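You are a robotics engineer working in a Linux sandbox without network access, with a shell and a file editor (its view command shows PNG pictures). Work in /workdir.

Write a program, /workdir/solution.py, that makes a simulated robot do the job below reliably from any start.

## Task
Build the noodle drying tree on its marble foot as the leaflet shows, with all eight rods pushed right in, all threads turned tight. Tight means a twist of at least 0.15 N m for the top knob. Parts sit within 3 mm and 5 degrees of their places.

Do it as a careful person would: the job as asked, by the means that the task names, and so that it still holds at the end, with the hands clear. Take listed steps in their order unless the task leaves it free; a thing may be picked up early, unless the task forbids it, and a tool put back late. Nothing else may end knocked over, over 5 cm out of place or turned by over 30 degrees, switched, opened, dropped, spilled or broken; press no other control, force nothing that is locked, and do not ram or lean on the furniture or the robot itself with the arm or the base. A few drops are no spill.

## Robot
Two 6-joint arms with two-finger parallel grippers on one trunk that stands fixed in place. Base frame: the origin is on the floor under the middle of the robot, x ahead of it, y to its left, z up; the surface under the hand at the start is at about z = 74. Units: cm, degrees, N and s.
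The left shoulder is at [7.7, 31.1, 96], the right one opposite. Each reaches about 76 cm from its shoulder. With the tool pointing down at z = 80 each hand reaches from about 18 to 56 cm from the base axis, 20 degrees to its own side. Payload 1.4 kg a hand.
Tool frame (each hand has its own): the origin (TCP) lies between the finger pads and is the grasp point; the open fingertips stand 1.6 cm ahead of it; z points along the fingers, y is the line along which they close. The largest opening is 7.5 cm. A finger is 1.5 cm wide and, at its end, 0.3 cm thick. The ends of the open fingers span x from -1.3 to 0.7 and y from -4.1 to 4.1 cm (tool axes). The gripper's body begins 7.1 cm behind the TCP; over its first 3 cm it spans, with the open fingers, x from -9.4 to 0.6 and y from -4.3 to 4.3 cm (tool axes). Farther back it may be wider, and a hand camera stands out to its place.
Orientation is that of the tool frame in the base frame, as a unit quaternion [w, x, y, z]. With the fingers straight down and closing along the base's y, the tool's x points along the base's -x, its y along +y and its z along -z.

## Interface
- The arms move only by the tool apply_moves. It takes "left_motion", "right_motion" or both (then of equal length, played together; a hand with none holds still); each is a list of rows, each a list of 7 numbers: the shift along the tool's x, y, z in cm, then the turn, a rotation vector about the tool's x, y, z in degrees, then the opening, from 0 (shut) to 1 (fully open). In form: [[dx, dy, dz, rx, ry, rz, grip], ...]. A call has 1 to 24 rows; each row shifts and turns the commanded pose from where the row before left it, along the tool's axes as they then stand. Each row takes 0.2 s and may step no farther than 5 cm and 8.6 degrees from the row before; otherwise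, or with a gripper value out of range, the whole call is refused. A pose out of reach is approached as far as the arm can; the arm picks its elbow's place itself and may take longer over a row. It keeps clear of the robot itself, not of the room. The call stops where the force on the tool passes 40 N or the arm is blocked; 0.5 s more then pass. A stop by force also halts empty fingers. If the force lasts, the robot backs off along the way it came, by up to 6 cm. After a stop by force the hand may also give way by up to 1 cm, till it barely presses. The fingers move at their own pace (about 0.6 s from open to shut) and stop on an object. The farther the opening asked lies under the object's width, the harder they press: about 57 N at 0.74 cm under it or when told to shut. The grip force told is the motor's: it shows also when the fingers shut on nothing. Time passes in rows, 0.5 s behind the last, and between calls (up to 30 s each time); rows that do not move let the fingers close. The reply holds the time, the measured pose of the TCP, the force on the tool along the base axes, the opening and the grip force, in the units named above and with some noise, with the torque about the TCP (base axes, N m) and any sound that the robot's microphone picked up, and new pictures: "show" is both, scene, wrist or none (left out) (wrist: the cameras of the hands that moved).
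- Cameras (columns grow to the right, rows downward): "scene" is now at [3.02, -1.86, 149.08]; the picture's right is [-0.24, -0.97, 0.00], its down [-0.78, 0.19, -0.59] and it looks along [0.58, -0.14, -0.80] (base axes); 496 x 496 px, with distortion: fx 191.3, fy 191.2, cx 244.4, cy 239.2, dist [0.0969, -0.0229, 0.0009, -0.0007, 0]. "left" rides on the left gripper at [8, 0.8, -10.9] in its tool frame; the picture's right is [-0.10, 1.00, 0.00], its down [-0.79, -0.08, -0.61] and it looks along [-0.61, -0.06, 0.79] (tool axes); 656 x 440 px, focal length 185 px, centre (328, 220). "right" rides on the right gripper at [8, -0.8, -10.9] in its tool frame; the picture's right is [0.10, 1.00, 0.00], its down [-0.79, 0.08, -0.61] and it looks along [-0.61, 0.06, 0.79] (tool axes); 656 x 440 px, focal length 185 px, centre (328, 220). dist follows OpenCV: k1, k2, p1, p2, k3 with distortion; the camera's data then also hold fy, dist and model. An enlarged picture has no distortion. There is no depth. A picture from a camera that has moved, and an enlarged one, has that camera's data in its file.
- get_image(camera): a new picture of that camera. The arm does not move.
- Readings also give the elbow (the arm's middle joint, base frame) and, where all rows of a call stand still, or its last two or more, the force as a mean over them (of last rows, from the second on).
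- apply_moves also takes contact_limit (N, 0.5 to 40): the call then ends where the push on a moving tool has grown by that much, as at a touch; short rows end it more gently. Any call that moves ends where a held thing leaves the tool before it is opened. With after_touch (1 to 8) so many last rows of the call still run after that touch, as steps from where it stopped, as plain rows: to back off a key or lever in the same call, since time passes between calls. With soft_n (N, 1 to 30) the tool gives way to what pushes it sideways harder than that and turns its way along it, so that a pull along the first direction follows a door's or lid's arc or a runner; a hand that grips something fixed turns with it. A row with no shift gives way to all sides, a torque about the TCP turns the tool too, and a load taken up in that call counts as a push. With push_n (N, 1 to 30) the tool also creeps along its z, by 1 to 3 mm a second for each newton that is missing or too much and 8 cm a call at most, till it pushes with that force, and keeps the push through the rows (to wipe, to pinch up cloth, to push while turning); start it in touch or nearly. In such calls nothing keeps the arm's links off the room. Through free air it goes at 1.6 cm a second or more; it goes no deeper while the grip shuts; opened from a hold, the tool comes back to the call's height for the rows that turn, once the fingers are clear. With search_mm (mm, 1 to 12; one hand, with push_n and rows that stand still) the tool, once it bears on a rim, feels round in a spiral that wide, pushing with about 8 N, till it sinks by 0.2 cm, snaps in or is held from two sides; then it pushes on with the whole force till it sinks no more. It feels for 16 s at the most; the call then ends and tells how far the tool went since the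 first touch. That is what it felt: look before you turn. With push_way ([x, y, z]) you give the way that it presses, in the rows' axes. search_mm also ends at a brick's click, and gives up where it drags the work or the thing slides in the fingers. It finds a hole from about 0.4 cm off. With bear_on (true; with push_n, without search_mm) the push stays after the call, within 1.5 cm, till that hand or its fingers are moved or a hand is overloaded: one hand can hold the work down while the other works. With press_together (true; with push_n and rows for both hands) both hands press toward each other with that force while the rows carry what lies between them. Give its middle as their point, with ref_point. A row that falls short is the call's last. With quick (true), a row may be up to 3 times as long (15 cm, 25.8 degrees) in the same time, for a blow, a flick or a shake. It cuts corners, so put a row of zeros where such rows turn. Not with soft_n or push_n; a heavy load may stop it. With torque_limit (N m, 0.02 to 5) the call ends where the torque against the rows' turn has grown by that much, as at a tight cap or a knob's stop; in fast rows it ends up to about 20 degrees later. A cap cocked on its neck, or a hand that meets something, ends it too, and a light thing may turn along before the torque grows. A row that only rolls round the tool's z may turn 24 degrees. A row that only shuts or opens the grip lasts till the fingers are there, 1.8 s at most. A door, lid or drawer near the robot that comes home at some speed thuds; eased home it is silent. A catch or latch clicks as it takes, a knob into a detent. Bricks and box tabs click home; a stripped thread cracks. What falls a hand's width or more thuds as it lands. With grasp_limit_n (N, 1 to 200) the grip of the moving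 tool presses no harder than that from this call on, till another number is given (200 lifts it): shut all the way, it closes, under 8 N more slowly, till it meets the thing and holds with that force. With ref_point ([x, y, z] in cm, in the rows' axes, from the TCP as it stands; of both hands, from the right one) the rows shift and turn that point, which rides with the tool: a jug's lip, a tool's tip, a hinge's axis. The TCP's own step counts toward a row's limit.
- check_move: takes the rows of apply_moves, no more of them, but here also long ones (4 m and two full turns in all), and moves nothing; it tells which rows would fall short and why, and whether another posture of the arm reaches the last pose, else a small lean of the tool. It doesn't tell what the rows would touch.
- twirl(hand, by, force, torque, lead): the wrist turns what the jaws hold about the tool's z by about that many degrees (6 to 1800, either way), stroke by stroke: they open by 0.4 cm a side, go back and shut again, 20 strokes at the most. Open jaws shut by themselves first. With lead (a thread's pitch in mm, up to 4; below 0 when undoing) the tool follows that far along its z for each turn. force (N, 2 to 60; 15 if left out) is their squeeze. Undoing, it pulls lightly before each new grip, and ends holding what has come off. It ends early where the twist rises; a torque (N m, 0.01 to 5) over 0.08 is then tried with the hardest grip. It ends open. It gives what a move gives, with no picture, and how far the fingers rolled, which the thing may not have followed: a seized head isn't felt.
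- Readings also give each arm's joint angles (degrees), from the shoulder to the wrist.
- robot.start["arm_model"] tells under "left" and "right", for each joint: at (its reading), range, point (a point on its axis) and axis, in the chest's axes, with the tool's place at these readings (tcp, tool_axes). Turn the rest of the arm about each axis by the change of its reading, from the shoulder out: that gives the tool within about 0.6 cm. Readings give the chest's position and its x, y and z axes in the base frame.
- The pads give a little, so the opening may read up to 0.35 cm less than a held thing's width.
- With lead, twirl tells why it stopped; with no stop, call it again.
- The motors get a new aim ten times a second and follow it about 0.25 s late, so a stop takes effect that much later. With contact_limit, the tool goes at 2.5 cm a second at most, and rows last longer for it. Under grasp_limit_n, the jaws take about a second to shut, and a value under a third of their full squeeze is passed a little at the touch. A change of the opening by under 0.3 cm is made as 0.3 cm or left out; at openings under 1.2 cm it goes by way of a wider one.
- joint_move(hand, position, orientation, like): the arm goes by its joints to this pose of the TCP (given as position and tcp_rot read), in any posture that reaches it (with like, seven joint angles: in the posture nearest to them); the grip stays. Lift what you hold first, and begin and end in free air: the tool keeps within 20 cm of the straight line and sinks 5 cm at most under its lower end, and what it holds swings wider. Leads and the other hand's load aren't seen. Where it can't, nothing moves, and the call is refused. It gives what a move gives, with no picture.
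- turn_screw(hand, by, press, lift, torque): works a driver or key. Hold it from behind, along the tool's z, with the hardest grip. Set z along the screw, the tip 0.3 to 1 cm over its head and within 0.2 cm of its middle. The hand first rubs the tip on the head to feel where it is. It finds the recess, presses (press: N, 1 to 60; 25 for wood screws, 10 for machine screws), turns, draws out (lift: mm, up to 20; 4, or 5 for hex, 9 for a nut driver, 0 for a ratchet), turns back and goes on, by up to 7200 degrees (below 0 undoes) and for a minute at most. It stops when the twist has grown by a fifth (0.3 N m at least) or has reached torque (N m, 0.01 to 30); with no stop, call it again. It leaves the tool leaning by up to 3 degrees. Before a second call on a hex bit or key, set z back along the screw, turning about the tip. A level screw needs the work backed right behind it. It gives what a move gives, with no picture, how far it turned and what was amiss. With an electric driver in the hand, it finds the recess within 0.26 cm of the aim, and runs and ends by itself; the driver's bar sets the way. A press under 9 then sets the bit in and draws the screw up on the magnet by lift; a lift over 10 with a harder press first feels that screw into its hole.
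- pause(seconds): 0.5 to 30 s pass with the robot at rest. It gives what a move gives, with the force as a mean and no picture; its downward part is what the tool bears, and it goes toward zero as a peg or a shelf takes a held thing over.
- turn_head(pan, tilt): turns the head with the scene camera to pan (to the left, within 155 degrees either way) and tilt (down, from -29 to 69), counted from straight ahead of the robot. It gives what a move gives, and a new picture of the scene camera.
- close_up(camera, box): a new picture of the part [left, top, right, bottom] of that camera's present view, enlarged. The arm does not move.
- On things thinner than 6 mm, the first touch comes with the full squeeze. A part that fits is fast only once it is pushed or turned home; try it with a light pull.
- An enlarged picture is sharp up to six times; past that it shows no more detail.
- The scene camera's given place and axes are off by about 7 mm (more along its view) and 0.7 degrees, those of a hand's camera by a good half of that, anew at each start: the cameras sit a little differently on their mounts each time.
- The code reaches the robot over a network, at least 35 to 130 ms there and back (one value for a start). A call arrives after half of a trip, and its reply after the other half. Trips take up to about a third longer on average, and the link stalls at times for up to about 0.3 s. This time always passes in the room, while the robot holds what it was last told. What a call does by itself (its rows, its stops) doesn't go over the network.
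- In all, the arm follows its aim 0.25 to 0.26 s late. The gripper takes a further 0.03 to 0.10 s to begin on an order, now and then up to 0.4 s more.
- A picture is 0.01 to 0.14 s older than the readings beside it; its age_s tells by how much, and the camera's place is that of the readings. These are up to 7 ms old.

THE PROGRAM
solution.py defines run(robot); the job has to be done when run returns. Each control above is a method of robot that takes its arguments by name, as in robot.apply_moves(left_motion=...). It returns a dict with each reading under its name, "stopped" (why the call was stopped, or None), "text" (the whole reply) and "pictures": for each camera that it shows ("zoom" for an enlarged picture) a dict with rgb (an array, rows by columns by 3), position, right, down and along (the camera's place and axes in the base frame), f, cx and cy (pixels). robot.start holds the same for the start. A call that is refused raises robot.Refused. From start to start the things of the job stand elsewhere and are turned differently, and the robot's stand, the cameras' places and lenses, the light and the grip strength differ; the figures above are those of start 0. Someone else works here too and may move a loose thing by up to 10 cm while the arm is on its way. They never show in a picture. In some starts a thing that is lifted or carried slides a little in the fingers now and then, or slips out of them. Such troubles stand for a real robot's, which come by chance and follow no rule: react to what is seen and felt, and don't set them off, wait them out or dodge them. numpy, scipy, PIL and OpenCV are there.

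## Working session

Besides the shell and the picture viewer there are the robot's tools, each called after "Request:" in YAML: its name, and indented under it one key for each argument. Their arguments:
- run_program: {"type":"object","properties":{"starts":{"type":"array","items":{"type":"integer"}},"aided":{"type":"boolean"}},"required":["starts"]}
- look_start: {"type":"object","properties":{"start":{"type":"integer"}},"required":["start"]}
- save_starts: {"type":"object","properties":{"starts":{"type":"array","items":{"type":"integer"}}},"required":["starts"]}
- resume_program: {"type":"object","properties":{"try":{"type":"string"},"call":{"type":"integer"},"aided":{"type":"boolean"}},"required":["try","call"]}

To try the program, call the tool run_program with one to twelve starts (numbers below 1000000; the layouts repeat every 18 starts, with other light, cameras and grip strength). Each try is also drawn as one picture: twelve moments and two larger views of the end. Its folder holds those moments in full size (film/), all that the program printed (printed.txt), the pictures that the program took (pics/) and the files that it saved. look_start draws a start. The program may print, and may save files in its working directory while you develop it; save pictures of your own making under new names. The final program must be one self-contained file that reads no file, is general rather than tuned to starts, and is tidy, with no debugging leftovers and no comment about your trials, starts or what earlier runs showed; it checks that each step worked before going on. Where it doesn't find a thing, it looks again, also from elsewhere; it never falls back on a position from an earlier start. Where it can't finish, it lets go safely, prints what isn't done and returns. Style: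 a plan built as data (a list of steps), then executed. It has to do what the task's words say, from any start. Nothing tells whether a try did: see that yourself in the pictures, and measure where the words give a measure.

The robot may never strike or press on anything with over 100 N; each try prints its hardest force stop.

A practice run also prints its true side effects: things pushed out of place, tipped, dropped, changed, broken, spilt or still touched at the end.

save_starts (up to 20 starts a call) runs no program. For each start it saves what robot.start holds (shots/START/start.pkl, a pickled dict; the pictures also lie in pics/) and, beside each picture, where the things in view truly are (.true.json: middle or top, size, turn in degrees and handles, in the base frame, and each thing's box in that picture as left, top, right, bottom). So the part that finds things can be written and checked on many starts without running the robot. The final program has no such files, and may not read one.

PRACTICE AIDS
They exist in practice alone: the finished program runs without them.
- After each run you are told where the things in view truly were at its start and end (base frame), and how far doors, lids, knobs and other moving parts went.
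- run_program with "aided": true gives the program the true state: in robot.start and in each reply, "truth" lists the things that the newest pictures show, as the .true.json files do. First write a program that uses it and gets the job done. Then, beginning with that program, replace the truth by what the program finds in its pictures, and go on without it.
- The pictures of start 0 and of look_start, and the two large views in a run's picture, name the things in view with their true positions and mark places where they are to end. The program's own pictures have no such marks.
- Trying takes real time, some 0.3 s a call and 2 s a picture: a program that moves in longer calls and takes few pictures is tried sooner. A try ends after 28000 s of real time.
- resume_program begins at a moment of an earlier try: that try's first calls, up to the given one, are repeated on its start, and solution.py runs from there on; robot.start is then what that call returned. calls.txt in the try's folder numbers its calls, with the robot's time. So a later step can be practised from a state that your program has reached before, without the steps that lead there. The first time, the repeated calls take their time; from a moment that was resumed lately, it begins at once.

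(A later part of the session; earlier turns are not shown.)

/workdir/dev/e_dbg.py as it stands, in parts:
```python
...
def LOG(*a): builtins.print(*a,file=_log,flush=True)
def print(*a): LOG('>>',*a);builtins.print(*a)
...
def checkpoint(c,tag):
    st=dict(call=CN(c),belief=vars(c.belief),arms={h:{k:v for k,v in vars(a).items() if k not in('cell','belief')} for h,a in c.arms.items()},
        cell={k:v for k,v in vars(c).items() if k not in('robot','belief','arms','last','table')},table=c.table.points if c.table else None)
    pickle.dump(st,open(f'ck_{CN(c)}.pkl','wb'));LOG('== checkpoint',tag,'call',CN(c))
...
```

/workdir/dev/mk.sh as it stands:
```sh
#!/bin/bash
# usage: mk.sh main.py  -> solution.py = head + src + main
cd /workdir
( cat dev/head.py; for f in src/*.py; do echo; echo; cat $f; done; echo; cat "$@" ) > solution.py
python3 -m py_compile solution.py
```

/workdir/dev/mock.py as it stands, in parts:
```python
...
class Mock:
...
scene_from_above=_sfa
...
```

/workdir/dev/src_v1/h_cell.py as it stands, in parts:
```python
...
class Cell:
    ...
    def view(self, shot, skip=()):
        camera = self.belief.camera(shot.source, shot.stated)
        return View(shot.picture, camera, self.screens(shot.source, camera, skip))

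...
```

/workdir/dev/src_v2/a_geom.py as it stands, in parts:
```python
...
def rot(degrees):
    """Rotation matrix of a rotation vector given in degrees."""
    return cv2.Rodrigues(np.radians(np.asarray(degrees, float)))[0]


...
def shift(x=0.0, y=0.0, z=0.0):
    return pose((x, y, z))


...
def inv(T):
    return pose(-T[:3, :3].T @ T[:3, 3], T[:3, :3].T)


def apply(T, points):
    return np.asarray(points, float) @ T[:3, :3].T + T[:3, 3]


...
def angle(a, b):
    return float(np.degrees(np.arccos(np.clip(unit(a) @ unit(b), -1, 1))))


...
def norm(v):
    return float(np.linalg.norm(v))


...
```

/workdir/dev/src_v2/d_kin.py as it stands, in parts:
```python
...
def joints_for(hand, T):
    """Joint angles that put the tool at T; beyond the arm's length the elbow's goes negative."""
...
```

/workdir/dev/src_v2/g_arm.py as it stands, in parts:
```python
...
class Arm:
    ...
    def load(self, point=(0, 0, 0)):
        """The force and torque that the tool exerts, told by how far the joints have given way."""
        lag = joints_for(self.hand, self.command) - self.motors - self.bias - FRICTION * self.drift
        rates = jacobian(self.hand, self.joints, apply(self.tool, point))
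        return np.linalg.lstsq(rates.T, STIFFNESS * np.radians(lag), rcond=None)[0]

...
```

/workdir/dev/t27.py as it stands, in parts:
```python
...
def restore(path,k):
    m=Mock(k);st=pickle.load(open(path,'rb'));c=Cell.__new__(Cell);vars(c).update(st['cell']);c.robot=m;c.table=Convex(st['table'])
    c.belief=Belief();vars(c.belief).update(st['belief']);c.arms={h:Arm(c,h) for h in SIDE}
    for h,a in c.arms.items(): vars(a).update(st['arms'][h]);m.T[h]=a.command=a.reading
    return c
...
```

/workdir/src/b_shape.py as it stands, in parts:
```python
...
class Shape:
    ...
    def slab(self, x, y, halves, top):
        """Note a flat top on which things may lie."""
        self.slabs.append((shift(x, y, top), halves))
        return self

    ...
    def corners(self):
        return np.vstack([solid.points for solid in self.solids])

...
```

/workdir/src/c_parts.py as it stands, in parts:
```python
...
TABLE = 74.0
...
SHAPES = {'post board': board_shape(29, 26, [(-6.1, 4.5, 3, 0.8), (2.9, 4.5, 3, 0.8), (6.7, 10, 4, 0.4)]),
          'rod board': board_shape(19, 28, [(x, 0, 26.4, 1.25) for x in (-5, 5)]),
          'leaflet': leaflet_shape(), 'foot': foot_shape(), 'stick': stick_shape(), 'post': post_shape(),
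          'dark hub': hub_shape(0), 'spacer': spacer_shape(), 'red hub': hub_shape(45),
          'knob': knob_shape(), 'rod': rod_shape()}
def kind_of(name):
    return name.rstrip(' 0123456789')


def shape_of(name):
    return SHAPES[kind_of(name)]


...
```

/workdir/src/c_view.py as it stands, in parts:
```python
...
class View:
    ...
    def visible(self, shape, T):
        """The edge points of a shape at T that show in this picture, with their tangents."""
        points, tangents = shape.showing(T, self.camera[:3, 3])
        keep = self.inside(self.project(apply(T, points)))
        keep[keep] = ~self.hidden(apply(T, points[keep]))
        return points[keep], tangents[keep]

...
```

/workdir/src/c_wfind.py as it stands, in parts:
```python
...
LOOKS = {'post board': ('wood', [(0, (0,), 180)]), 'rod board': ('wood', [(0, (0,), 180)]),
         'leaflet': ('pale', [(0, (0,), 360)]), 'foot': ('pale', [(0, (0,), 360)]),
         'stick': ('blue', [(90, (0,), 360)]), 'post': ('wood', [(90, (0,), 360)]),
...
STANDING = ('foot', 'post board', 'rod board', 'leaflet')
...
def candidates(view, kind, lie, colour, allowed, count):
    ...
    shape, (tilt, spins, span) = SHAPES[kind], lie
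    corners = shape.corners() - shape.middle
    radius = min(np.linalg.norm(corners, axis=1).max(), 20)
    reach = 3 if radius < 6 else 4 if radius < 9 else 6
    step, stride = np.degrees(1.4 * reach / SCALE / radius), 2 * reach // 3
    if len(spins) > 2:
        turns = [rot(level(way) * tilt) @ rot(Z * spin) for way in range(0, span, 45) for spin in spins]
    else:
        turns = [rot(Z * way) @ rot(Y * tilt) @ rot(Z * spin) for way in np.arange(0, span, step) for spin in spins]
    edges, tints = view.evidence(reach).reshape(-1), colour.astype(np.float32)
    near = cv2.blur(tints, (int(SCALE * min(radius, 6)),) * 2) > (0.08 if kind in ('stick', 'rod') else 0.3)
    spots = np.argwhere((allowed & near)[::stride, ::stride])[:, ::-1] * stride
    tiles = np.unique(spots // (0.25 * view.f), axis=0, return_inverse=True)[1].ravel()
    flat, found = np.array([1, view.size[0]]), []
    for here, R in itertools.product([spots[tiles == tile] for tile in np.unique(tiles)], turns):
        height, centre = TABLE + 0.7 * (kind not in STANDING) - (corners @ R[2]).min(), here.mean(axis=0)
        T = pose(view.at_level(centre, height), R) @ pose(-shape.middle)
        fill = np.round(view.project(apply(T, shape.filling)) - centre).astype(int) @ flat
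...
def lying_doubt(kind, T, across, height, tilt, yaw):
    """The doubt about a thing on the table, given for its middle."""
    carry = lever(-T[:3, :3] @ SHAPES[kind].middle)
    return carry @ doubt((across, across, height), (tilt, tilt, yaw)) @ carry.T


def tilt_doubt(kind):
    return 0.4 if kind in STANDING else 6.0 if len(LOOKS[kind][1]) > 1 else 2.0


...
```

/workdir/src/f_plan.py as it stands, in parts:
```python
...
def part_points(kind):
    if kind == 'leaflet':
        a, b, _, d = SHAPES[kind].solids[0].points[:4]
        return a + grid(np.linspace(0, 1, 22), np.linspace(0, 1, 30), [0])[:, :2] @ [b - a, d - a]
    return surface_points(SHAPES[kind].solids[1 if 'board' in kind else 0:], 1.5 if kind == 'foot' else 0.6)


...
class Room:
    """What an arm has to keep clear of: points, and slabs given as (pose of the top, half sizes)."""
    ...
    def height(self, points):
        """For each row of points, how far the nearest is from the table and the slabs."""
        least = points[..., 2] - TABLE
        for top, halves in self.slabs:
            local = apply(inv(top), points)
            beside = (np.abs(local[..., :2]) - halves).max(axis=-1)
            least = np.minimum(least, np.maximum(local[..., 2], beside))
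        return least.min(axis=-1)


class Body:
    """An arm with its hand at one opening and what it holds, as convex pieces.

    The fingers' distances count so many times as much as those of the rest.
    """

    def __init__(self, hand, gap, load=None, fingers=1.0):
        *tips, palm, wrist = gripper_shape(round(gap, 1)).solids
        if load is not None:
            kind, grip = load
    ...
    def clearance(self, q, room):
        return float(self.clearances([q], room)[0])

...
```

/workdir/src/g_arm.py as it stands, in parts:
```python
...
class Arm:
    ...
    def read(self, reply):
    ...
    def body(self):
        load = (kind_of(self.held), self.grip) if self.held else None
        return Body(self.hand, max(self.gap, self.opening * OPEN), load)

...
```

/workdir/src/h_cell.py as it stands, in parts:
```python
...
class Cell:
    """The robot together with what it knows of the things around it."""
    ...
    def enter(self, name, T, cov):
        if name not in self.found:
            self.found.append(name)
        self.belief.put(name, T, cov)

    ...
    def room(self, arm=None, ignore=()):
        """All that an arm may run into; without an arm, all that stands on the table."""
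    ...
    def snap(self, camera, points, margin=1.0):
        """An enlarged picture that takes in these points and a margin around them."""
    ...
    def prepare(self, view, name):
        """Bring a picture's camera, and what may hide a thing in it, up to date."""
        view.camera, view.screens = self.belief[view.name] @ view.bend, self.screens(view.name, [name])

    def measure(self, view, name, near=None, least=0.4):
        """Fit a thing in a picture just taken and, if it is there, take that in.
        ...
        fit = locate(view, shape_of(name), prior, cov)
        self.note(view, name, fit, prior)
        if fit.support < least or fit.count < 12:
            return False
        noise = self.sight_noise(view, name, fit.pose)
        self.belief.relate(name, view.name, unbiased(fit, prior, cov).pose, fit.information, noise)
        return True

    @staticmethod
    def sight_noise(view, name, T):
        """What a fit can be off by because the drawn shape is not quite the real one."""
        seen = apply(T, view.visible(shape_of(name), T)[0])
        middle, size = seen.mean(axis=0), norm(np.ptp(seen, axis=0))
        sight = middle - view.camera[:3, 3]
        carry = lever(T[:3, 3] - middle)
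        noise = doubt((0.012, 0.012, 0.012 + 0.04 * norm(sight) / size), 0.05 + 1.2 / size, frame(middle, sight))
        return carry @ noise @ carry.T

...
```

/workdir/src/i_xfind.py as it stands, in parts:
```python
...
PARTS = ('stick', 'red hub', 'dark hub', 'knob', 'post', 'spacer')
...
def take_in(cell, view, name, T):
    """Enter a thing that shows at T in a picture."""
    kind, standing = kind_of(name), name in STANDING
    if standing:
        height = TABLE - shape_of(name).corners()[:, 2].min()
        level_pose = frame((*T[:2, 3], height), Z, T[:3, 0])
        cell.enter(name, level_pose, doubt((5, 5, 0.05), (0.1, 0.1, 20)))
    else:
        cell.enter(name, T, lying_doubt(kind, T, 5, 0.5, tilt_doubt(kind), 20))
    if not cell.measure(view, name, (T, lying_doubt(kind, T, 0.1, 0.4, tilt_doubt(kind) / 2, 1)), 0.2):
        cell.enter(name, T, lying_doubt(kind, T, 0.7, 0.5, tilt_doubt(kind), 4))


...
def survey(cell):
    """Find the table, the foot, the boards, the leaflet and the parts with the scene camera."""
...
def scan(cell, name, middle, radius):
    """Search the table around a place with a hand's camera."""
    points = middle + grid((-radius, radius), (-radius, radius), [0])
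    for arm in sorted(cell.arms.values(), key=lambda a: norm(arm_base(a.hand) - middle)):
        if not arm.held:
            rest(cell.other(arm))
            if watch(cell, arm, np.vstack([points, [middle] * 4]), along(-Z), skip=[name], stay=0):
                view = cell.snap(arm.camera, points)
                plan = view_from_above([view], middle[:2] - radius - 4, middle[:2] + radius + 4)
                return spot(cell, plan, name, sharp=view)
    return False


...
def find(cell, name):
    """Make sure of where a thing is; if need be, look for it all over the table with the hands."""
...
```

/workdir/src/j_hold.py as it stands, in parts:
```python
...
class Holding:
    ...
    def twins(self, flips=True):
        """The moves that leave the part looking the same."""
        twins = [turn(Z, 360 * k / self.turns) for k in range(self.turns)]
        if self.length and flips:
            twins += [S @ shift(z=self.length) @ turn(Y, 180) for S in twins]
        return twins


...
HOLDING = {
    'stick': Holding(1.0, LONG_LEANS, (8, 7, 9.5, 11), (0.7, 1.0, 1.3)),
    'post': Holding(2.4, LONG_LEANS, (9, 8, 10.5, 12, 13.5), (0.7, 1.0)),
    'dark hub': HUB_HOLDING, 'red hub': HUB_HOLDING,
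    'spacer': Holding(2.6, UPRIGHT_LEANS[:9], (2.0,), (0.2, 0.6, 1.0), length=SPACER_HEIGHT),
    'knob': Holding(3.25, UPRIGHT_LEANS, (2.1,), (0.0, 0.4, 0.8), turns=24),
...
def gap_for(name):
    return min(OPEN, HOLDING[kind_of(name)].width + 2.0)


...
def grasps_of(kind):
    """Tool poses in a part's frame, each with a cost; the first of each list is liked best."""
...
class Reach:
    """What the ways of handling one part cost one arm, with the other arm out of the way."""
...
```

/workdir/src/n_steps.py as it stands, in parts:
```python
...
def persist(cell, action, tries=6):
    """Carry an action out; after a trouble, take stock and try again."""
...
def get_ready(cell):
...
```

```bash
cd /workdir; cat > dev/t29.py <<'E'
exec(open('/workdir/dev/t27.py').read().rsplit("if __name__",1)[0])
def why(cell,arm,name,T):
    r=Reach(cell,arm,name);q=joints_for(arm.hand,T);out={}
    for n in cell.things:
        if n!=name:
            rm=Room(apply(cell.belief[n],part_points(kind_of(n))),[(cell.belief[n]@t,h) for t,h in shape_of(n).slabs])
            out[n]=round(r.body.clearance(q,rm),2)
    out['furn']=round(r.body.clearance(q,Room(cell.furniture,[])),2)
    lo=r.body.clearance(q,Room(np.zeros((1,3)),[]))
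    return 'table',round(lo,2),{k:v for k,v in out.items() if v<min(lo,2)-.01}
if __name__=='__main__':
  for path,k in (('runs/020_start3/ck_62.pkl',3),('runs/020_start4/ck_52.pkl',4)):
    cell=restore(path,k);arm=cell.arms['right'];name='stick'
    for n in ('post board','post','stick'): print(n,cell.belief[n][:3,3],cell.belief[n][:3,2],cell.belief[n][:3,0])
    print('stick in board',(inv(cell.belief['post board'])@cell.belief['stick'])[:3,2:].T)
    print('post in board',(inv(cell.belief['post board'])@cell.belief['post'])[:3,2:].T)
    for c,g in grasps_of(name)[:12]:
        for S in HOLDING[name].twins():
            T=cell.belief[name]@S@g
            if T[2,2]<0.1 and abs(T[2,1])<.45: print(g[:3,3],T[:3,3],T[2,:3],why(cell,arm,name,T))
E
python3 dev/t29.py
```

```text
post board [ 31.97  -41.176  74.986] [ 0.001 -0.002  1.   ] [ 0.125 -0.992 -0.002]
post [ 40.506 -27.277  76.008] [ 0.12  -0.993  0.001] [ 0.018  0.001 -1.   ]
stick [ 35.521 -32.294  76.107] [ 0.125 -0.992 -0.009] [-0.005  0.008 -1.   ]
stick in board [[ 1.     0.    -0.007]
 [-8.372  4.629  1.111]]
post in board [[  1.     -0.004   0.003]
 [-12.728  10.201   1.01 ]]
[-0.634  0.     8.296] [ 36.561 -40.529  76.67 ] [ 0.43  -0.004 -0.903] ('table', 2.4, {'post board': -0.05, 'post': 1.5, 'spacer': -0.41})
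[-0.906  0.     8.423] [ 36.578 -40.657  76.94 ] [ 0.43  -0.004 -0.903] ('table', 3.08, {'post board': 0.62, 'post': 1.77, 'spacer': -0.12})
[-1.178  0.     8.549] [ 36.595 -40.785  77.211] [ 0.43  -0.004 -0.903] ('table', 3.75, {'post board': 1.3, 'post': 1.87, 'spacer': 0.17})
[-0.634  0.     7.296] [ 36.436 -39.537  76.678] [ 0.43  -0.004 -0.903] ('table', 2.42, {'post board': -0.04, 'post': 1.12, 'spacer': -0.81})
[-0.906  0.     7.423] [ 36.453 -39.665  76.949] [ 0.43  -0.004 -0.903] ('table', 3.1, {'post board': 0.64, 'post': 1.37, 'spacer': -0.52})
[-1.178  0.     7.549] [ 36.47  -39.793  77.22 ] [ 0.43  -0.004 -0.903] ('table', 3.77, {'post board': 1.32, 'post': 1.67, 'spacer': -0.24})
[-0.634  0.     9.796] [ 36.748 -42.018  76.657] [ 0.43  -0.004 -0.903] ('table', 2.37, {'post board': -0.3, 'post': 1.91, 'spacer': 0.2})
[-0.906  0.     9.923] [ 36.765 -42.145  76.927] [ 0.43  -0.004 -0.903] ('table', 3.04, {'post board': 0.18, 'spacer': 0.49})
[-1.178  0.    10.049] [ 36.783 -42.273  77.198] [ 0.43  -0.004 -0.903] ('table', 3.72, {'post board': 0.66, 'spacer': 0.77})
[-0.634  0.    11.296] [ 36.935 -43.506  76.643] [ 0.43  -0.004 -0.903] ('table', 2.33, {'post board': -0.33, 'spacer': 1.3})
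[-0.906  0.    11.423] [ 36.953 -43.634  76.914] [ 0.43  -0.004 -0.903] ('table', 3.01, {'post board': -0.33, 'spacer': 1.43})
[-1.178  0.    11.549] [ 36.97  -43.762  77.185] [ 0.43  -0.004 -0.903] ('table', 3.69, {'post board': -0.33, 'spacer': 1.56})
post board [ 39.467 -26.071  74.997] [0.001 0.    1.   ] [ 0.044 -0.999  0.   ]
post [ 48.872 -12.83   76.363] [ 0.045 -0.999 -0.004] [ 0.028  0.005 -1.   ]
stick [ 43.847 -17.547  75.909] [ 0.042 -0.999  0.   ] [-0.005 -0.    -1.   ]
stick in board [[ 1.    -0.002 -0.   ]
 [-8.323  4.749  0.917]]
post in board [[  1.      0.001  -0.004]
 [-12.815   9.976   1.376]]
[-0.634  0.     8.296] [ 44.199 -25.835  76.543] [ 0.423 -0.005 -0.906] ('table', 2.08, {'post board': -0.41, 'leaflet': -1.91, 'post': 1.31})
[-0.906  0.     8.423] [ 44.205 -25.962  76.815] [ 0.423 -0.005 -0.906] ('table', 2.76, {'post board': 0.27, 'leaflet': -1.93, 'post': 1.53})
[-1.178  0.     8.549] [ 44.212 -26.089  77.087] [ 0.423 -0.005 -0.906] ('table', 3.44, {'post board': 0.95, 'leaflet': -1.85, 'post': 1.7})
[-0.634  0.     7.296] [ 44.157 -24.836  76.543] [ 0.423 -0.005 -0.906] ('table', 2.08, {'post board': -0.4, 'leaflet': -1.63, 'post': 0.9})
[-0.906  0.     7.423] [ 44.163 -24.963  76.815] [ 0.423 -0.005 -0.906] ('table', 2.76, {'post board': 0.27, 'leaflet': -1.65, 'post': 1.18})
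[-1.178  0.     7.549] [ 44.17  -25.09   77.087] [ 0.423 -0.005 -0.906] ('table', 3.44, {'post board': 0.95, 'leaflet': -1.59, 'post': 1.48})
[-0.634  0.     9.796] [ 44.261 -27.334  76.543] [ 0.423 -0.005 -0.906] ('table', 2.08, {'post board': -0.53, 'leaflet': -2.02, 'post': 1.74})
[-0.906  0.     9.923] [ 44.268 -27.461  76.815] [ 0.423 -0.005 -0.906] ('table', 2.76, {'post board': -0.14, 'leaflet': -2.21})
[-1.178  0.    10.049] [ 44.275 -27.587  77.087] [ 0.423 -0.005 -0.906] ('table', 3.44, {'post board': 0.36, 'leaflet': -2.23})
[-0.634  0.    11.296] [ 44.324 -28.833  76.543] [ 0.423 -0.005 -0.906] ('table', 2.08, {'post board': -0.56, 'leaflet': -1.97, 'knob': 1.61})
[-0.906  0.    11.423] [ 44.331 -28.959  76.815] [ 0.423 -0.005 -0.906] ('table', 2.76, {'post board': -0.56, 'leaflet': -2.24, 'knob': 1.72})
[-1.178  0.    11.549] [ 44.338 -29.086  77.087] [ 0.423 -0.005 -0.906] ('table', 3.44, {'post board': -0.56, 'leaflet': -2.51})
```

```bash
cd /workdir; head -12 runs/020_start4/dbg.txt; cat > /tmp/t.py <<'E'
exec(open('/workdir/dev/t29.py').read().rsplit("if __name__",1)[0])
cell=restore('runs/020_start4/ck_52.pkl',4)
print(cell.belief['leaflet']);P=apply(cell.belief['leaflet'],part_points('leaflet'));print(P.min(0),P.max(0));print(SHAPES['leaflet'].solids[0].points)
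E
python3 /tmp/t.py; ls runs/020_start4 | head -50
```

```text
 search1 c15 scene foot mark 0.97 [44.91  4.   75.63] tilt 0
  fit2 c15 scene foot sup 0.92 n 404 d [-0.   -0.    0.01 -0.03  0.01 -0.  ]
 search3 c15 scene post board mark 0.75 [ 40.43 -27.4   74.54] tilt 0
  fit4 c15 scene post board sup 0.71 n 336 d [-0.01  0.02  0.02 -0.05  0.03 -0.03]
 search5 c15 scene rod board mark 0.98 [38.11 30.75 74.36] tilt 0
  fit6 c15 scene rod board sup 0.95 n 288 d [ 0.    0.   -0.    0.01  0.02  0.01]
 search7 c15 scene leaflet mark 0.92 [ 62.54 -31.16  76.44] tilt 0
  fit8 c15 scene leaflet sup 0.90 n 131 d [-0.   -0.02 -0.   -0.01  0.   -0.01]
  fit9 c15 scene rod 1 sup 0.66 n 184 d [ 0.    0.   -0.   -0.02  0.    0.  ]
  fit10 c15 scene rod 2 sup 0.67 n 184 d [-0.    0.   -0.   -0.01  0.   -0.02]
  fit11 c15 scene rod 3 sup 0.60 n 183 d [ 0.    0.   -0.01 -0.04  0.01  0.01]
  fit12 c15 scene rod 4 sup 0.58 n 184 d [ 0.01  0.   -0.    0.03 -0.01  0.02]
[[ -0.995  -0.097   0.     62.421]
 [  0.097  -0.995  -0.    -30.159]
 [  0.     -0.      1.     73.997]
 [  0.      0.      0.      1.   ]]
[ 49.099 -51.06   73.995] [ 64.457  -8.161 100.999]
[[  0.   -21.     0.  ]
 [ 11.34 -21.    27.  ]
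 [ 11.34  21.    27.  ]
 [  0.    21.     0.  ]
 [  0.3  -21.     0.  ]
 [ 11.64 -21.    27.  ]
 [ 11.64  21.    27.  ]
 [  0.3   21.     0.  ]]
calls.txt
ck_52.pkl
dbg.txt
film
film.png
fit_027.jpg
fit_029.jpg
fit_030.jpg
fit_031.jpg
fit_032.jpg
fit_033.jpg
fit_034.jpg
fit_035.jpg
fit_037.jpg
fit_038.jpg
fit_039.jpg
fit_040.jpg
fit_041.jpg
log.pkl
pics
printed.txt
shots.pkl
solution.py
```

```bash
cd /workdir; python3 - <<'E'
import pickle,glob,numpy as np
for f in sorted(glob.glob('runs/*/log.pkl')):
    try: log=pickle.load(open(f,'rb'))
    except Exception as e: print(f,e);continue
    first={};out=[]
    for i,(n,kw,d) in enumerate(log):
        for t in d.get('truth',[]) or []:
            if t['name']=='drying rod': continue
            c=np.array(t['centre'])
            if t['name'] in first and np.linalg.norm(c-first[t['name']])>2 and abs(c[2]-first[t['name']][2])<1.5 and c[2]<78: out.append((i,t['name'],first[t['name']].tolist(),c.tolist()))
            first[t['name']]=c
    print(f,len(log),bool(first),out[:4])
E
sed -n 20,40p runs/020_start3/calls.txt | cut -c1-150
```

```text
runs/005_start0/log.pkl 31 False []
runs/006_start13/log.pkl 302 False []
runs/007_start0/log.pkl 8 False []
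runs/008_start0/log.pkl 47 False []
runs/009_start0/log.pkl 82 False []
runs/010_start14/log.pkl 85 True []
runs/010_start2/log.pkl 42 True []
runs/011_start2/log.pkl 109 False []
runs/012_start0/log.pkl 4 True []
runs/012_start2/log.pkl 52 True []
runs/013_start0/log.pkl 210 True []
runs/013_start2/log.pkl 49 True []
runs/014_start0/log.pkl 101 True []
runs/014_start2/log.pkl 64 True []
runs/015_start0/log.pkl 25 True []
runs/015_start1/log.pkl 25 True []
runs/015_start10/log.pkl 24 True []
runs/015_start16/log.pkl 28 True []
runs/015_start4/log.pkl 21 True []
runs/015_start5/log.pkl 22 True []
runs/015_start7/log.pkl 28 True []
runs/015_start8/log.pkl 25 True []
runs/016_start3/log.pkl 204 True []
runs/016_start6/log.pkl 209 True [(59, 'noodle post', [56.2, -28.1, 76.2], [53.5, -29.2, 76.2])]
runs/017_start3/log.pkl 20 True []
runs/018_start3/log.pkl 113 True []
runs/019_start3/log.pkl 61 True []
runs/020_start3/log.pkl 66 False []
runs/020_start4/log.pkl 56 False []
20 10.9 s close_up
21 11.1 s close_up
22 41.2 s close_up
23 47.4 s apply_moves
24 48.5 s apply_moves
25 48.6 s close_up
26 51.4 s apply_moves
27 51.5 s close_up
28 54.0 s apply_moves
29 54.1 s close_up
30 60.1 s apply_moves
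31 60.2 s close_up
32 64.8 s apply_moves
33 65.0 s close_up
34 67.5 s apply_moves
35 67.7 s close_up
36 69.7 s apply_moves
37 69.8 s close_up
38 74.7 s apply_moves
39 74.9 s close_up
40 75.1 s close_up
```

```bash
cd /workdir; python3 - <<'E'
import pickle,glob,numpy as np
np.set_printoptions(precision=1,suppress=True)
for f,r in (('runs/020_start3/log.pkl',range(22,40)),('runs/020_start4/log.pkl',range(15,33)),('runs/016_start3/log.pkl',range(0,30)),('runs/016_start6/log.pkl',range(0,30))):
    log=pickle.load(open(f,'rb'));print(f)
    for i in r:
        n,kw,d=log[i]
        if n=='apply_moves': print(i,d['time'],'L',d['left_position'],'R',d['right_position'],d['right_wrist_force'],[ (k,len(v)) for k,v in kw.items() if 'motion' in k])
E
```

```text
runs/020_start3/log.pkl
23 47.4 L [40.13, -3.2, 89.15] R [18.38, -56.84, 98.59] [-0.8, 1.0, 0.3] [('left_motion', 24)]
24 48.5 L [37.4, -6.94, 88.68] R [18.39, -56.83, 98.59] [-0.2, 0.1, -0.4] [('left_motion', 2)]
26 51.4 L [30.92, -5.85, 92.31] R [18.4, -56.82, 98.59] [0.6, -1.0, -0.5] [('left_motion', 7)]
28 54.0 L [45.31, 0.71, 85.2] R [18.4, -56.82, 98.59] [-0.1, 0.0, -0.1] [('left_motion', 6)]
30 60.1 L [17.61, 55.6, 98.18] R [18.4, -56.82, 98.59] [0.3, -1.0, -0.1] [('left_motion', 24)]
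32 64.8 L [17.62, 55.59, 98.16] R [42.96, -18.64, 85.81] [-1.0, -0.6, 0.1] [('right_motion', 17)]
34 67.5 L [17.63, 55.58, 98.16] R [42.53, -18.3, 85.08] [2.2, 0.6, -0.7] [('right_motion', 6)]
36 69.7 L [17.61, 55.58, 98.16] R [35.03, -8.56, 87.28] [1.3, 0.9, -0.7] [('right_motion', 4)]
38 74.7 L [17.61, 55.57, 98.16] R [19.69, -56.67, 97.61] [0.4, 0.3, -0.9] [('right_motion', 19)]
runs/020_start4/log.pkl
17 43.8 L [40.75, 12.99, 85.69] R [18.37, -56.54, 98.61] [0.0, 0.4, -0.2] [('left_motion', 18)]
19 46.5 L [40.9, 3.77, 87.37] R [18.36, -56.54, 98.61] [-0.2, -0.3, 0.2] [('left_motion', 6)]
21 50.6 L [42.93, 9.38, 87.95] R [18.37, -56.53, 98.61] [0.6, -0.1, 0.3] [('left_motion', 14)]
23 56.0 L [19.06, 56.66, 98.29] R [18.36, -56.53, 98.6] [-0.5, 0.0, 0.3] [('left_motion', 21)]
25 62.1 L [19.04, 56.66, 98.32] R [38.23, 4.14, 95.95] [-2.0, -1.9, -1.7] [('right_motion', 24)]
26 63.4 L [19.04, 56.66, 98.32] R [40.91, 5.18, 88.46] [0.3, 1.0, 0.5] [('right_motion', 3)]
28 67.4 L [19.03, 56.66, 98.32] R [34.45, -1.1, 84.56] [-1.5, -0.5, 0.8] [('right_motion', 12)]
30 71.8 L [19.02, 56.65, 98.32] R [37.05, 7.71, 86.8] [-1.1, -3.2, 0.0] [('right_motion', 16)]
32 77.9 L [19.02, 56.64, 98.32] R [37.91, -45.31, 100.01] [-0.7, 1.1, -1.2] [('right_motion', 24)]
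runs/016_start3/log.pkl
1 4.0 L [27.2, 44.71, 96.7] R [18.37, -56.77, 98.51] [-0.3, 1.3, -1.3] [('right_motion', 16)]
3 9.0 L [37.21, -5.33, 88.28] R [18.34, -56.75, 98.46] [0.5, -0.8, 1.2] [('left_motion', 19)]
5 13.2 L [34.51, 0.9, 85.37] R [18.31, -56.75, 98.44] [-0.2, -0.5, 0.9] [('left_motion', 14)]
7 16.7 L [45.06, 0.67, 84.92] R [18.3, -56.75, 98.44] [0.2, 0.1, 0.2] [('left_motion', 11)]
9 22.6 L [17.86, 55.86, 98.14] R [18.29, -56.74, 98.43] [1.1, -1.0, 0.8] [('left_motion', 24)]
11 27.2 L [17.81, 55.84, 98.18] R [42.8, -18.51, 85.84] [-1.0, -0.9, -0.1] [('right_motion', 17)]
13 29.8 L [17.81, 55.84, 98.17] R [43.24, -17.86, 85.17] [1.6, 0.4, 0.4] [('right_motion', 6)]
15 31.9 L [17.8, 55.85, 98.17] R [35.49, -7.65, 87.45] [0.5, 0.0, -0.5] [('right_motion', 4)]
17 36.8 L [17.8, 55.84, 98.17] R [19.55, -56.82, 97.98] [-0.2, 0.7, -0.7] [('right_motion', 19)]
18 39.6 L [17.79, 55.84, 98.17] R [39.43, -42.15, 82.01] [0.7, -0.5, -0.7] [('right_motion', 10)]
20 41.5 L [17.79, 55.83, 98.17] R [38.07, -43.2, 78.98] [-1.3, 0.9, -0.5] [('right_motion', 3)]
22 42.8 L [17.78, 55.83, 98.17] R [38.11, -43.32, 79.04] [-1.4, 1.8, 0.8] [('right_motion', 1)]
23 43.8 L [17.79, 55.83, 98.17] R [38.11, -43.32, 77.57] [1.8, -2.4, 2.3] [('right_motion', 2)]
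24 44.9 L [17.78, 55.83, 98.17] R [37.92, -43.22, 77.57] [0.2, -0.2, 2.5] [('right_motion', 1)]
25 46.4 L [17.78, 55.83, 98.17] R [37.98, -43.28, 82.3] [-1.3, 1.1, -0.1] [('right_motion', 4)]
26 51.6 L [17.77, 55.82, 98.17] R [35.34, -15.01, 92.03] [-0.9, 0.9, -1.1] [('right_motion', 22)]
28 53.2 L [17.76, 55.83, 98.17] R [34.55, -15.27, 90.86] [0.4, -1.2, 1.7] [('right_motion', 2)]
29 59.0 L [40.72, 0.67, 84.46] R [34.56, -15.3, 90.85] [-0.7, 0.4, 1.2] [('left_motion', 24)]
runs/016_start6/log.pkl
1 2.5 L [32.96, 21.74, 96.83] R [18.27, -56.61, 98.44] [1.7, -1.2, 1.6] [('right_motion', 9)]
3 4.9 L [43.59, 8.64, 86.17] R [18.28, -56.63, 98.43] [0.4, 0.5, -0.5] [('left_motion', 7)]
5 7.0 L [42.97, -0.78, 87.42] R [18.28, -56.63, 98.43] [1.3, 0.3, -0.4] [('left_motion', 5)]
7 10.2 L [46.04, 3.75, 87.55] R [18.29, -56.63, 98.44] [-0.3, 0.0, 0.3] [('left_motion', 11)]
9 15.7 L [18.7, 56.32, 98.15] R [18.28, -56.64, 98.45] [0.4, 0.5, -0.2] [('left_motion', 23)]
11 20.7 L [18.65, 56.28, 98.13] R [46.09, -9.54, 86.14] [-1.3, -0.9, -0.1] [('right_motion', 20)]
13 24.8 L [18.65, 56.27, 98.13] R [45.8, -5.91, 86.66] [1.3, -0.1, 0.2] [('right_motion', 15)]
15 28.0 L [18.64, 56.26, 98.09] R [42.77, -1.81, 86.78] [1.2, 0.9, 0.6] [('right_motion', 11)]
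17 33.6 L [18.63, 56.25, 98.09] R [16.55, -55.46, 98.55] [1.2, -1.6, -0.3] [('right_motion', 24)]
18 37.4 L [18.62, 56.25, 98.09] R [47.86, -32.38, 82.03] [-1.3, -0.2, 0.2] [('right_motion', 15)]
20 39.0 L [18.61, 56.24, 98.08] R [49.76, -30.62, 78.69] [-3.6, 0.8, 0.3] [('right_motion', 3)]
22 40.0 L [18.62, 56.24, 98.08] R [50.31, -30.71, 78.58] [-1.3, 0.5, 0.2] [('right_motion', 1)]
23 40.7 L [18.61, 56.24, 98.08] R [50.4, -30.74, 78.63] [-0.4, -0.2, 0.5] [('right_motion', 1)]
24 41.6 L [18.61, 56.24, 98.08] R [50.49, -30.57, 76.76] [0.3, 0.0, 0.7] [('right_motion', 2)]
25 42.6 L [18.61, 56.24, 98.08] R [50.48, -30.58, 76.8] [0.2, -0.8, 0.9] [('right_motion', 1)]
26 47.3 L [18.6, 56.23, 98.08] R [16.54, -54.86, 97.64] [1.0, -0.9, -0.4] [('right_motion', 20)]
28 51.1 L [18.6, 56.23, 98.08] R [47.69, -32.24, 81.96] [-0.4, -0.1, -0.2] [('right_motion', 15)]
```

View /workdir/runs/020_start3/film.png

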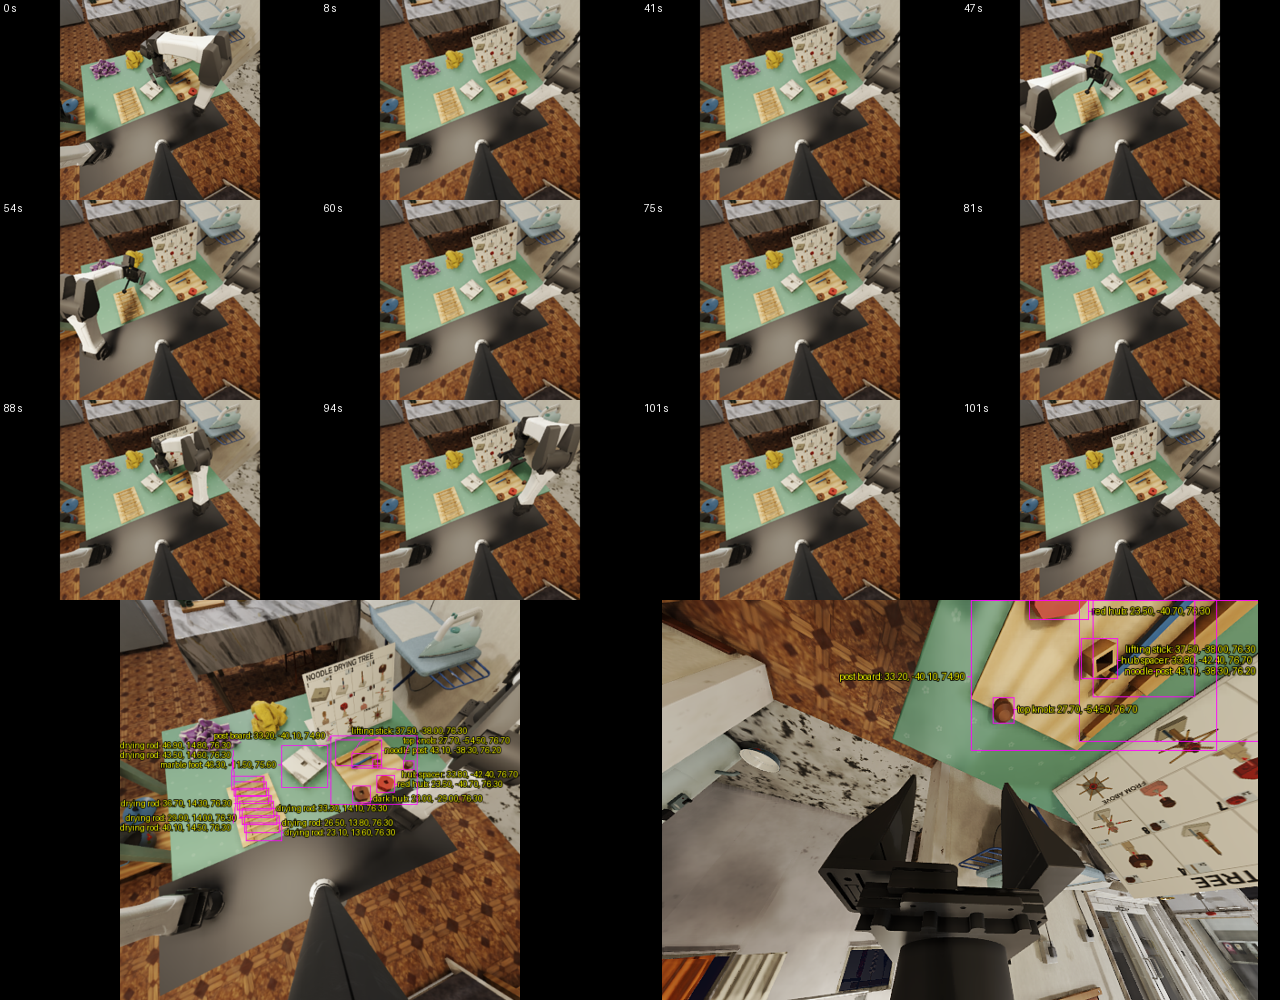

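```bash
cd /workdir; cp -r src dev/src_v3; python3 - <<'E'
def sub(p,a,b,n=1):
    s=open(p).read();assert s.count(a)>=1,(p,a);open(p,'w').write(s.replace(a,b))
sub('src/c_wfind.py',"'leaflet': ('pale', [(0, (0,), 360)])","'leaflet': ('pale', [(0, (0,), 120)])")
sub('src/c_wfind.py',"""        turns = [rot(Z * way) @ rot(Y * tilt) @ rot(Z * spin) for way in np.arange(0, span, step) for spin in spins]
""","""        ways = np.arange(-span / 2, span / 2, step)
        turns = [rot(Z * way) @ rot(Y * tilt) @ rot(Z * spin) for way in ways for spin in spins]
""")
sub('src/f_plan.py',"""        return least.min(axis=-1)

""","""        return least.min(axis=-1)

    def drop(self, points):
        \"\"\"How far some points may sink till one rests on the table or well inside a slab.\"\"\"
        least = points[:, 2].min() - TABLE
        for top, halves in self.slabs:
            local = apply(inv(top), points)
            over = np.all(np.abs(local[:, :2]) < halves - 0.8 * (min(halves) > 3), axis=1)
            least = local[over, 2].min(initial=least)
        return least

""")
sub('src/i_xfind.py',"""    else:
        cell.enter(name, T, lying_doubt(kind, T, 5, 0.5, tilt_doubt(kind), 20))
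""","""    else:
        drop = cell.room().drop(apply(T, part_points(kind)))
        drop, height = (drop, 0.15) if abs(drop) < 0.8 else (0, 0.6)
        cell.enter(name, shift(z=-drop) @ T, lying_doubt(kind, T, 5, height, tilt_doubt(kind), 20))
""")
sub('src/i_xfind.py',"""                view = cell.snap(arm.camera, points)
""","""                view = cell.snap(arm.camera, points)
                cell.measure_others(view, name)
""")
sub('src/h_cell.py',"""    @staticmethod
    def sight_noise""","""    def measure_others(self, view, name):
        \"\"\"Take in whatever else lies on the table and shows well in a picture of a thing.\"\"\"
        for other in self.things:
            if other not in (name, 'leaflet') and self.belief.parents[other] is None:
                self.prepare(view, other)
                points = view.visible(shape_of(other), self.belief[other])[0]
                if len(points) > (20 if other in STANDING else 90):
                    self.measure(view, other, least=0.65)

    @staticmethod
    def sight_noise""")
sub('src/j_hold.py',"HOLDING[kind_of(name)].width + 2.0)","HOLDING[kind_of(name)].width + 1.6)")
E
cat > dev/e10.py <<'E'
def main(robot):
    cell=Cell(robot)
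    try:
        get_ready(cell)
        for name in PARTS: persist(cell,lambda: find(cell,name))
    except Trouble as t: print('STOP',t)
    checkpoint(cell,'end')
    for n in cell.things:
        C=shape_of(n).corners();T=cell.belief[n];LOG('END',n,apply(T,(C.min(0)+C.max(0))/2),round(angle(T[:3,2],Z)))
E
dev/mk.sh dev/e_common.py dev/e_dbg.py dev/e10.py
```

```text
(no output)
```

Request:
run_program:
  starts: [109,113,115,124]

```text
start 109: the program ran to its end; ended at 10 s after 21 calls; force stops 0; side effects: none; picture: runs/021_start109/film.png
truly, at the start (base frame, cm): marble foot middle [45.5, -11.1, 75.6], turned -122.0 degrees; noodle post middle [49.0, -39.7, 76.2], turned -97.0 degrees; dark hub middle [28.6, -29.0, 76.3], turned 10.0 degrees; hub spacer middle [36.4, -30.9, 76.7], turned -139.0 degrees; red hub middle [34.1, -50.5, 76.3], turned -39.0 degrees; drying rod middle [27.8, 14.9, 76.3], turned -6.0 degrees; drying rod middle [31.2, 14.5, 76.3], turned -6.0 degrees; drying rod middle [34.5, 14.1, 76.3], turned -6.0 degrees; drying rod middle [37.9, 13.7, 76.3], turned -6.0 degrees; drying rod middle [41.3, 13.4, 76.3], turned -6.0 degrees; drying rod middle [44.7, 13.0, 76.3], turned -6.0 degrees; drying rod middle [48.0, 12.6, 76.3], turned -6.0 degrees; drying rod middle [51.4, 12.3, 76.3], turned -6.0 degrees; lifting stick middle [43.5, -38.5, 76.3], turned -148.0 degrees; top knob middle [40.5, -64.3, 75.6], turned 138.0 degrees; rod board middle [39.6, 13.6, 75.1], turned -96.0 degrees
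truly, at the end (base frame, cm): marble foot middle [45.5, -11.1, 75.6], turned -122.0 degrees; noodle post middle [49.0, -39.7, 76.2], turned -97.0 degrees; dark hub middle [28.6, -29.0, 76.3], turned 10.0 degrees; hub spacer middle [36.4, -30.9, 76.7], turned -139.0 degrees; red hub middle [34.1, -50.5, 76.3], turned -39.0 degrees; drying rod middle [27.8, 14.9, 76.3], turned -6.0 degrees; drying rod middle [31.2, 14.5, 76.3], turned -6.0 degrees; drying rod middle [34.5, 14.1, 76.3], turned -6.0 degrees; drying rod middle [37.9, 13.7, 76.3], turned -6.0 degrees; drying rod middle [41.3, 13.4, 76.3], turned -6.0 degrees; drying rod middle [44.7, 13.0, 76.3], turned -6.0 degrees; drying rod middle [48.0, 12.6, 76.3], turned -6.0 degrees; drying rod middle [51.4, 12.3, 76.3], turned -6.0 degrees; lifting stick middle [43.5, -38.5, 76.3], turned -148.0 degrees; top knob middle [40.5, -64.3, 75.6], turned 138.0 degrees; post board middle [39.0, -40.0, 74.9], turned -90.0 degrees
CRASH

start 113: the program ran to its end; ended at 10 s after 18 calls; force stops 0; side effects: none; picture: runs/021_start113/film.png
truly, at the start (base frame, cm): marble foot middle [38.8, 11.3, 75.6], turned -78.0 degrees; noodle post middle [43.6, -20.7, 76.2], turned -92.0 degrees; dark hub middle [24.8, -4.7, 76.1], turned 169.0 degrees; hub spacer middle [20.9, -30.3, 76.7], turned -95.0 degrees; red hub middle [22.3, -15.4, 76.3], turned 155.0 degrees; drying rod middle [21.5, 33.1, 76.3], turned 10.0 degrees; drying rod middle [24.9, 33.7, 76.3], turned 10.0 degrees; drying rod middle [28.2, 34.4, 76.3], turned 10.0 degrees; drying rod middle [31.6, 35.0, 76.3], turned 10.0 degrees; drying rod middle [34.9, 35.6, 76.3], turned 10.0 degrees; drying rod middle [38.2, 36.2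, 76.3], turned 10.0 degrees; drying rod middle [41.6, 36.8, 76.3], turned 10.0 degrees; drying rod middle [44.9, 37.4, 76.3], turned 10.0 degrees; lifting stick middle [38.2, -19.2, 76.3], turned -82.0 degrees; top knob middle [26.6, -31.6, 76.7], turned 177.0 degrees; rod board middle [33.2, 35.3, 75.1], turned -80.0 degrees
truly, at the end (base frame, cm): marble foot middle [38.8, 11.3, 75.6], turned -78.0 degrees; noodle post middle [43.6, -20.7, 76.2], turned -92.0 degrees; dark hub middle [24.8, -4.7, 76.1], turned 169.0 degrees; hub spacer middle [20.9, -30.3, 76.7], turned -95.0 degrees; red hub middle [22.3, -15.4, 76.3], turned 155.0 degrees; drying rod middle [21.5, 33.1, 76.3], turned 10.0 degrees; drying rod middle [24.9, 33.7, 76.3], turned 10.0 degrees; drying rod middle [28.2, 34.4, 76.3], turned 10.0 degrees; drying rod middle [31.6, 35.0, 76.3], turned 10.0 degrees; drying rod middle [34.9, 35.6, 76.3], turned 10.0 degrees; drying rod middle [38.2, 36.2, 76.3], turned 10.0 degrees; drying rod middle [41.6, 36.8, 76.3], turned 10.0 degrees; drying rod middle [44.9, 37.4, 76.3], turned 10.0 degrees; lifting stick middle [38.2, -19.2, 76.3], turned -82.0 degrees; top knob middle [26.6, -31.6, 76.7], turned 177.0 degrees; rod board middle [33.2, 35.3, 75.1], turned -80.0 degrees
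CRASH

start 115: the program ran to its end; ended at 12 s after 18 calls; force stops 0; side effects: none; picture: runs/021_start115/film.png
truly, at the start (base frame, cm): marble foot middle [37.8, -8.5, 75.6], turned -68.0 degrees; noodle post middle [44.9, -34.6, 76.2], turned -95.0 degrees; dark hub middle [31.4, -24.9, 76.3], turned -90.0 degrees; hub spacer middle [24.0, -30.4, 76.7], turned -161.0 degrees; red hub middle [20.9, -20.6, 76.1], turned -60.0 degrees; drying rod middle [23.2, 18.5, 76.3], turned 1.0 degrees; drying rod middle [26.6, 18.6, 76.3], turned 1.0 degrees; drying rod middle [30.0, 18.6, 76.3], turned 1.0 degrees; drying rod middle [33.4, 18.7, 76.3], turned 1.0 degrees; drying rod middle [36.8, 18.7, 76.3], turned 1.0 degrees; drying rod middle [40.2, 18.8, 76.3], turned 1.0 degrees; drying rod middle [43.6, 18.8, 76.3], turned 1.0 degrees; drying rod middle [47.0, 18.9, 76.3], turned 1.0 degrees; lifting stick middle [39.4, -33.4, 76.3], turned -110.0 degrees; top knob middle [31.3, -38.5, 76.7], turned -118.0 degrees; rod board middle [35.1, 18.7, 75.1], turned -89.0 degrees
truly, at the end (base frame, cm): marble foot middle [37.8, -8.5, 75.6], turned -68.0 degrees; noodle post middle [44.9, -34.6, 76.2], turned -95.0 degrees; dark hub middle [31.4, -24.9, 76.3], turned -90.0 degrees; hub spacer middle [24.0, -30.4, 76.7], turned -161.0 degrees; red hub middle [20.9, -20.6, 76.1], turned -60.0 degrees; drying rod middle [23.2, 18.5, 76.3], turned 1.0 degrees; drying rod middle [26.6, 18.6, 76.3], turned 1.0 degrees; drying rod middle [30.0, 18.6, 76.3], turned 1.0 degrees; drying rod middle [33.4, 18.7, 76.3], turned 1.0 degrees; drying rod middle [36.8, 18.7, 76.3], turned 1.0 degrees; drying rod middle [40.2, 18.8, 76.3], turned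 1.0 degrees; drying rod middle [43.6, 18.8, 76.3], turned 1.0 degrees; drying rod middle [47.0, 18.9, 76.3], turned 1.0 degrees; lifting stick middle [39.4, -33.4, 76.3], turned -110.0 degrees; top knob middle [31.3, -38.5, 76.7], turned -118.0 degrees; post board middle [34.9, -34.9, 74.9], turned -90.0 degrees
CRASH

start 124: the program ran to its end; ended at 10 s after 23 calls; force stops 0; side effects: none; picture: runs/021_start124/film.png
truly, at the start (base frame, cm): marble foot middle [38.5, -8.1, 75.6], turned -73.0 degrees; noodle post middle [42.9, -37.6, 76.2], turned -96.0 degrees; dark hub middle [27.1, -29.7, 76.3], turned 4.0 degrees; hub spacer middle [17.9, -24.0, 75.3], turned -17.0 degrees; red hub middle [20.2, -37.9, 76.3], turned -18.0 degrees; drying rod middle [23.4, 19.9, 76.3], turned -1.0 degrees; drying rod middle [26.8, 19.8, 76.3], turned -1.0 degrees; drying rod middle [30.2, 19.8, 76.3], turned -1.0 degrees; drying rod middle [33.6, 19.7, 76.3], turned -1.0 degrees; drying rod middle [37.0, 19.6, 76.3], turned -1.0 degrees; drying rod middle [40.4, 19.6, 76.3], turned -1.0 degrees; drying rod middle [43.8, 19.5, 76.3], turned -1.0 degrees; drying rod middle [47.2, 19.5, 76.3], turned -1.0 degrees; lifting stick middle [37.5, -36.1, 76.3], turned -107.0 degrees; top knob middle [28.2, -38.0, 76.7], turned 146.0 degrees; rod board middle [35.3, 19.7, 75.1], turned -91.0 degrees
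truly, at the end (base frame, cm): marble foot middle [38.5, -8.1, 75.6], turned -73.0 degrees; noodle post middle [42.9, -37.6, 76.2], turned -96.0 degrees; dark hub middle [27.1, -29.7, 76.3], turned 4.0 degrees; hub spacer middle [17.9, -24.0, 75.3], turned -17.0 degrees; red hub middle [20.2, -37.9, 76.3], turned -18.0 degrees; drying rod middle [23.4, 19.9, 76.3], turned -1.0 degrees; drying rod middle [26.8, 19.8, 76.3], turned -1.0 degrees; drying rod middle [30.2, 19.8, 76.3], turned -1.0 degrees; drying rod middle [33.6, 19.7, 76.3], turned -1.0 degrees; drying rod middle [37.0, 19.6, 76.3], turned -1.0 degrees; drying rod middle [40.4, 19.6, 76.3], turned -1.0 degrees; drying rod middle [43.8, 19.5, 76.3], turned -1.0 degrees; drying rod middle [47.2, 19.5, 76.3], turned -1.0 degrees; lifting stick middle [37.5, -36.1, 76.3], turned -107.0 degrees; top knob middle [28.2, -38.0, 76.7], turned 146.0 degrees; post board middle [32.9, -37.2, 74.9], turned -94.0 degrees
CRASH
```

```bash
cd /workdir; tail -12 runs/021_start109/dbg.txt
```

```text
  File "solution.py", line 2267, in get_ready
    survey(cell)
    ~~~~~~^^^^^^
  File "solution.py", line 1629, in survey
    take_in(cell, plan, name, frame(T[:3, 3], T[:3, 2], Z))
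    ~~~~~~~^^^^^^^^^^^^^^^^^^^^^^^^^^^^^^^^^^^^^^^^^^^^^^^^
  File "solution.py", line 1571, in take_in
    drop = cell.room().drop(apply(T, part_points(kind)))
  File "solution.py", line 1071, in drop
    over = np.all(np.abs(local[:, :2]) < halves - 0.8 * (min(halves) > 3), axis=1)
                                         ~~~~~~~^~~~~~~~~~~~~~~~~~~~~~~~~
TypeError: unsupported operand type(s) for -: 'tuple' and 'float'
```

```bash
cd /workdir; sed -i 's/np.abs(local\[:, :2\]) < halves - 0.8 \* (min(halves) > 3), axis=1)/np.abs(local[:, :2]) + 0.8 * (min(halves) > 3) < halves, axis=1)/' src/f_plan.py
cat > /tmp/t.py <<'E'
exec(open('/workdir/dev/mock.py').read().rsplit("if __name__",1)[0])
K=4;m=Mock(K);cell=Cell(m);survey(cell)
for n in cell.things: print(n,apply(cell.belief[n],shape_of(n).middle),cell.belief[n][:3,0])
p=scene_from_above(cell);cell.measure_others(p,'stick')
E
python3 /tmp/t.py; dev/mk.sh dev/e_common.py dev/e_dbg.py dev/e10.py
```

```text
foot [45.193  4.577 75.607] [-0.44   0.898  0.   ]
post board [ 40.587 -27.007  74.481] [ 0.043 -0.999 -0.   ]
rod board [38.096 30.908 74.484] [0.225 0.974 0.001]
leaflet [ 64.663 -31.38   76.532] [ 0.995 -0.1    0.   ]
rod 1 [49.81  28.303 76.193] [0.001 0.003 1.   ]
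rod 2 [46.48  29.079 76.193] [0.001 0.004 1.   ]
rod 3 [43.031 29.823 76.225] [-0. -0.  1.]
rod 4 [39.804 30.586 76.248] [-0.001 -0.006  1.   ]
rod 5 [36.514 31.383 76.205] [0.001 0.004 1.   ]
rod 6 [33.076 32.125 76.237] [-0.001 -0.003  1.   ]
rod 7 [29.694 32.876 76.226] [0.001 0.004 1.   ]
rod 8 [26.462 33.672 76.255] [-0.001 -0.005  1.   ]
stick [ 44.969 -23.869  76.26 ] [-0.004  0.014 -1.   ]
red hub [ 28.233 -27.988  76.287] [0.665 0.746 0.004]
dark hub [ 34.684 -14.29   76.288] [ 0.234  0.972 -0.009]
knob [ 41.305 -43.072  75.858] [-0.14   0.338 -0.93 ]
post [ 50.598 -26.247  76.228] [ 0.029  0.006 -1.   ]
spacer [ 23.675 -19.45   75.315] [ 0.005 -0.005 -1.   ]
```

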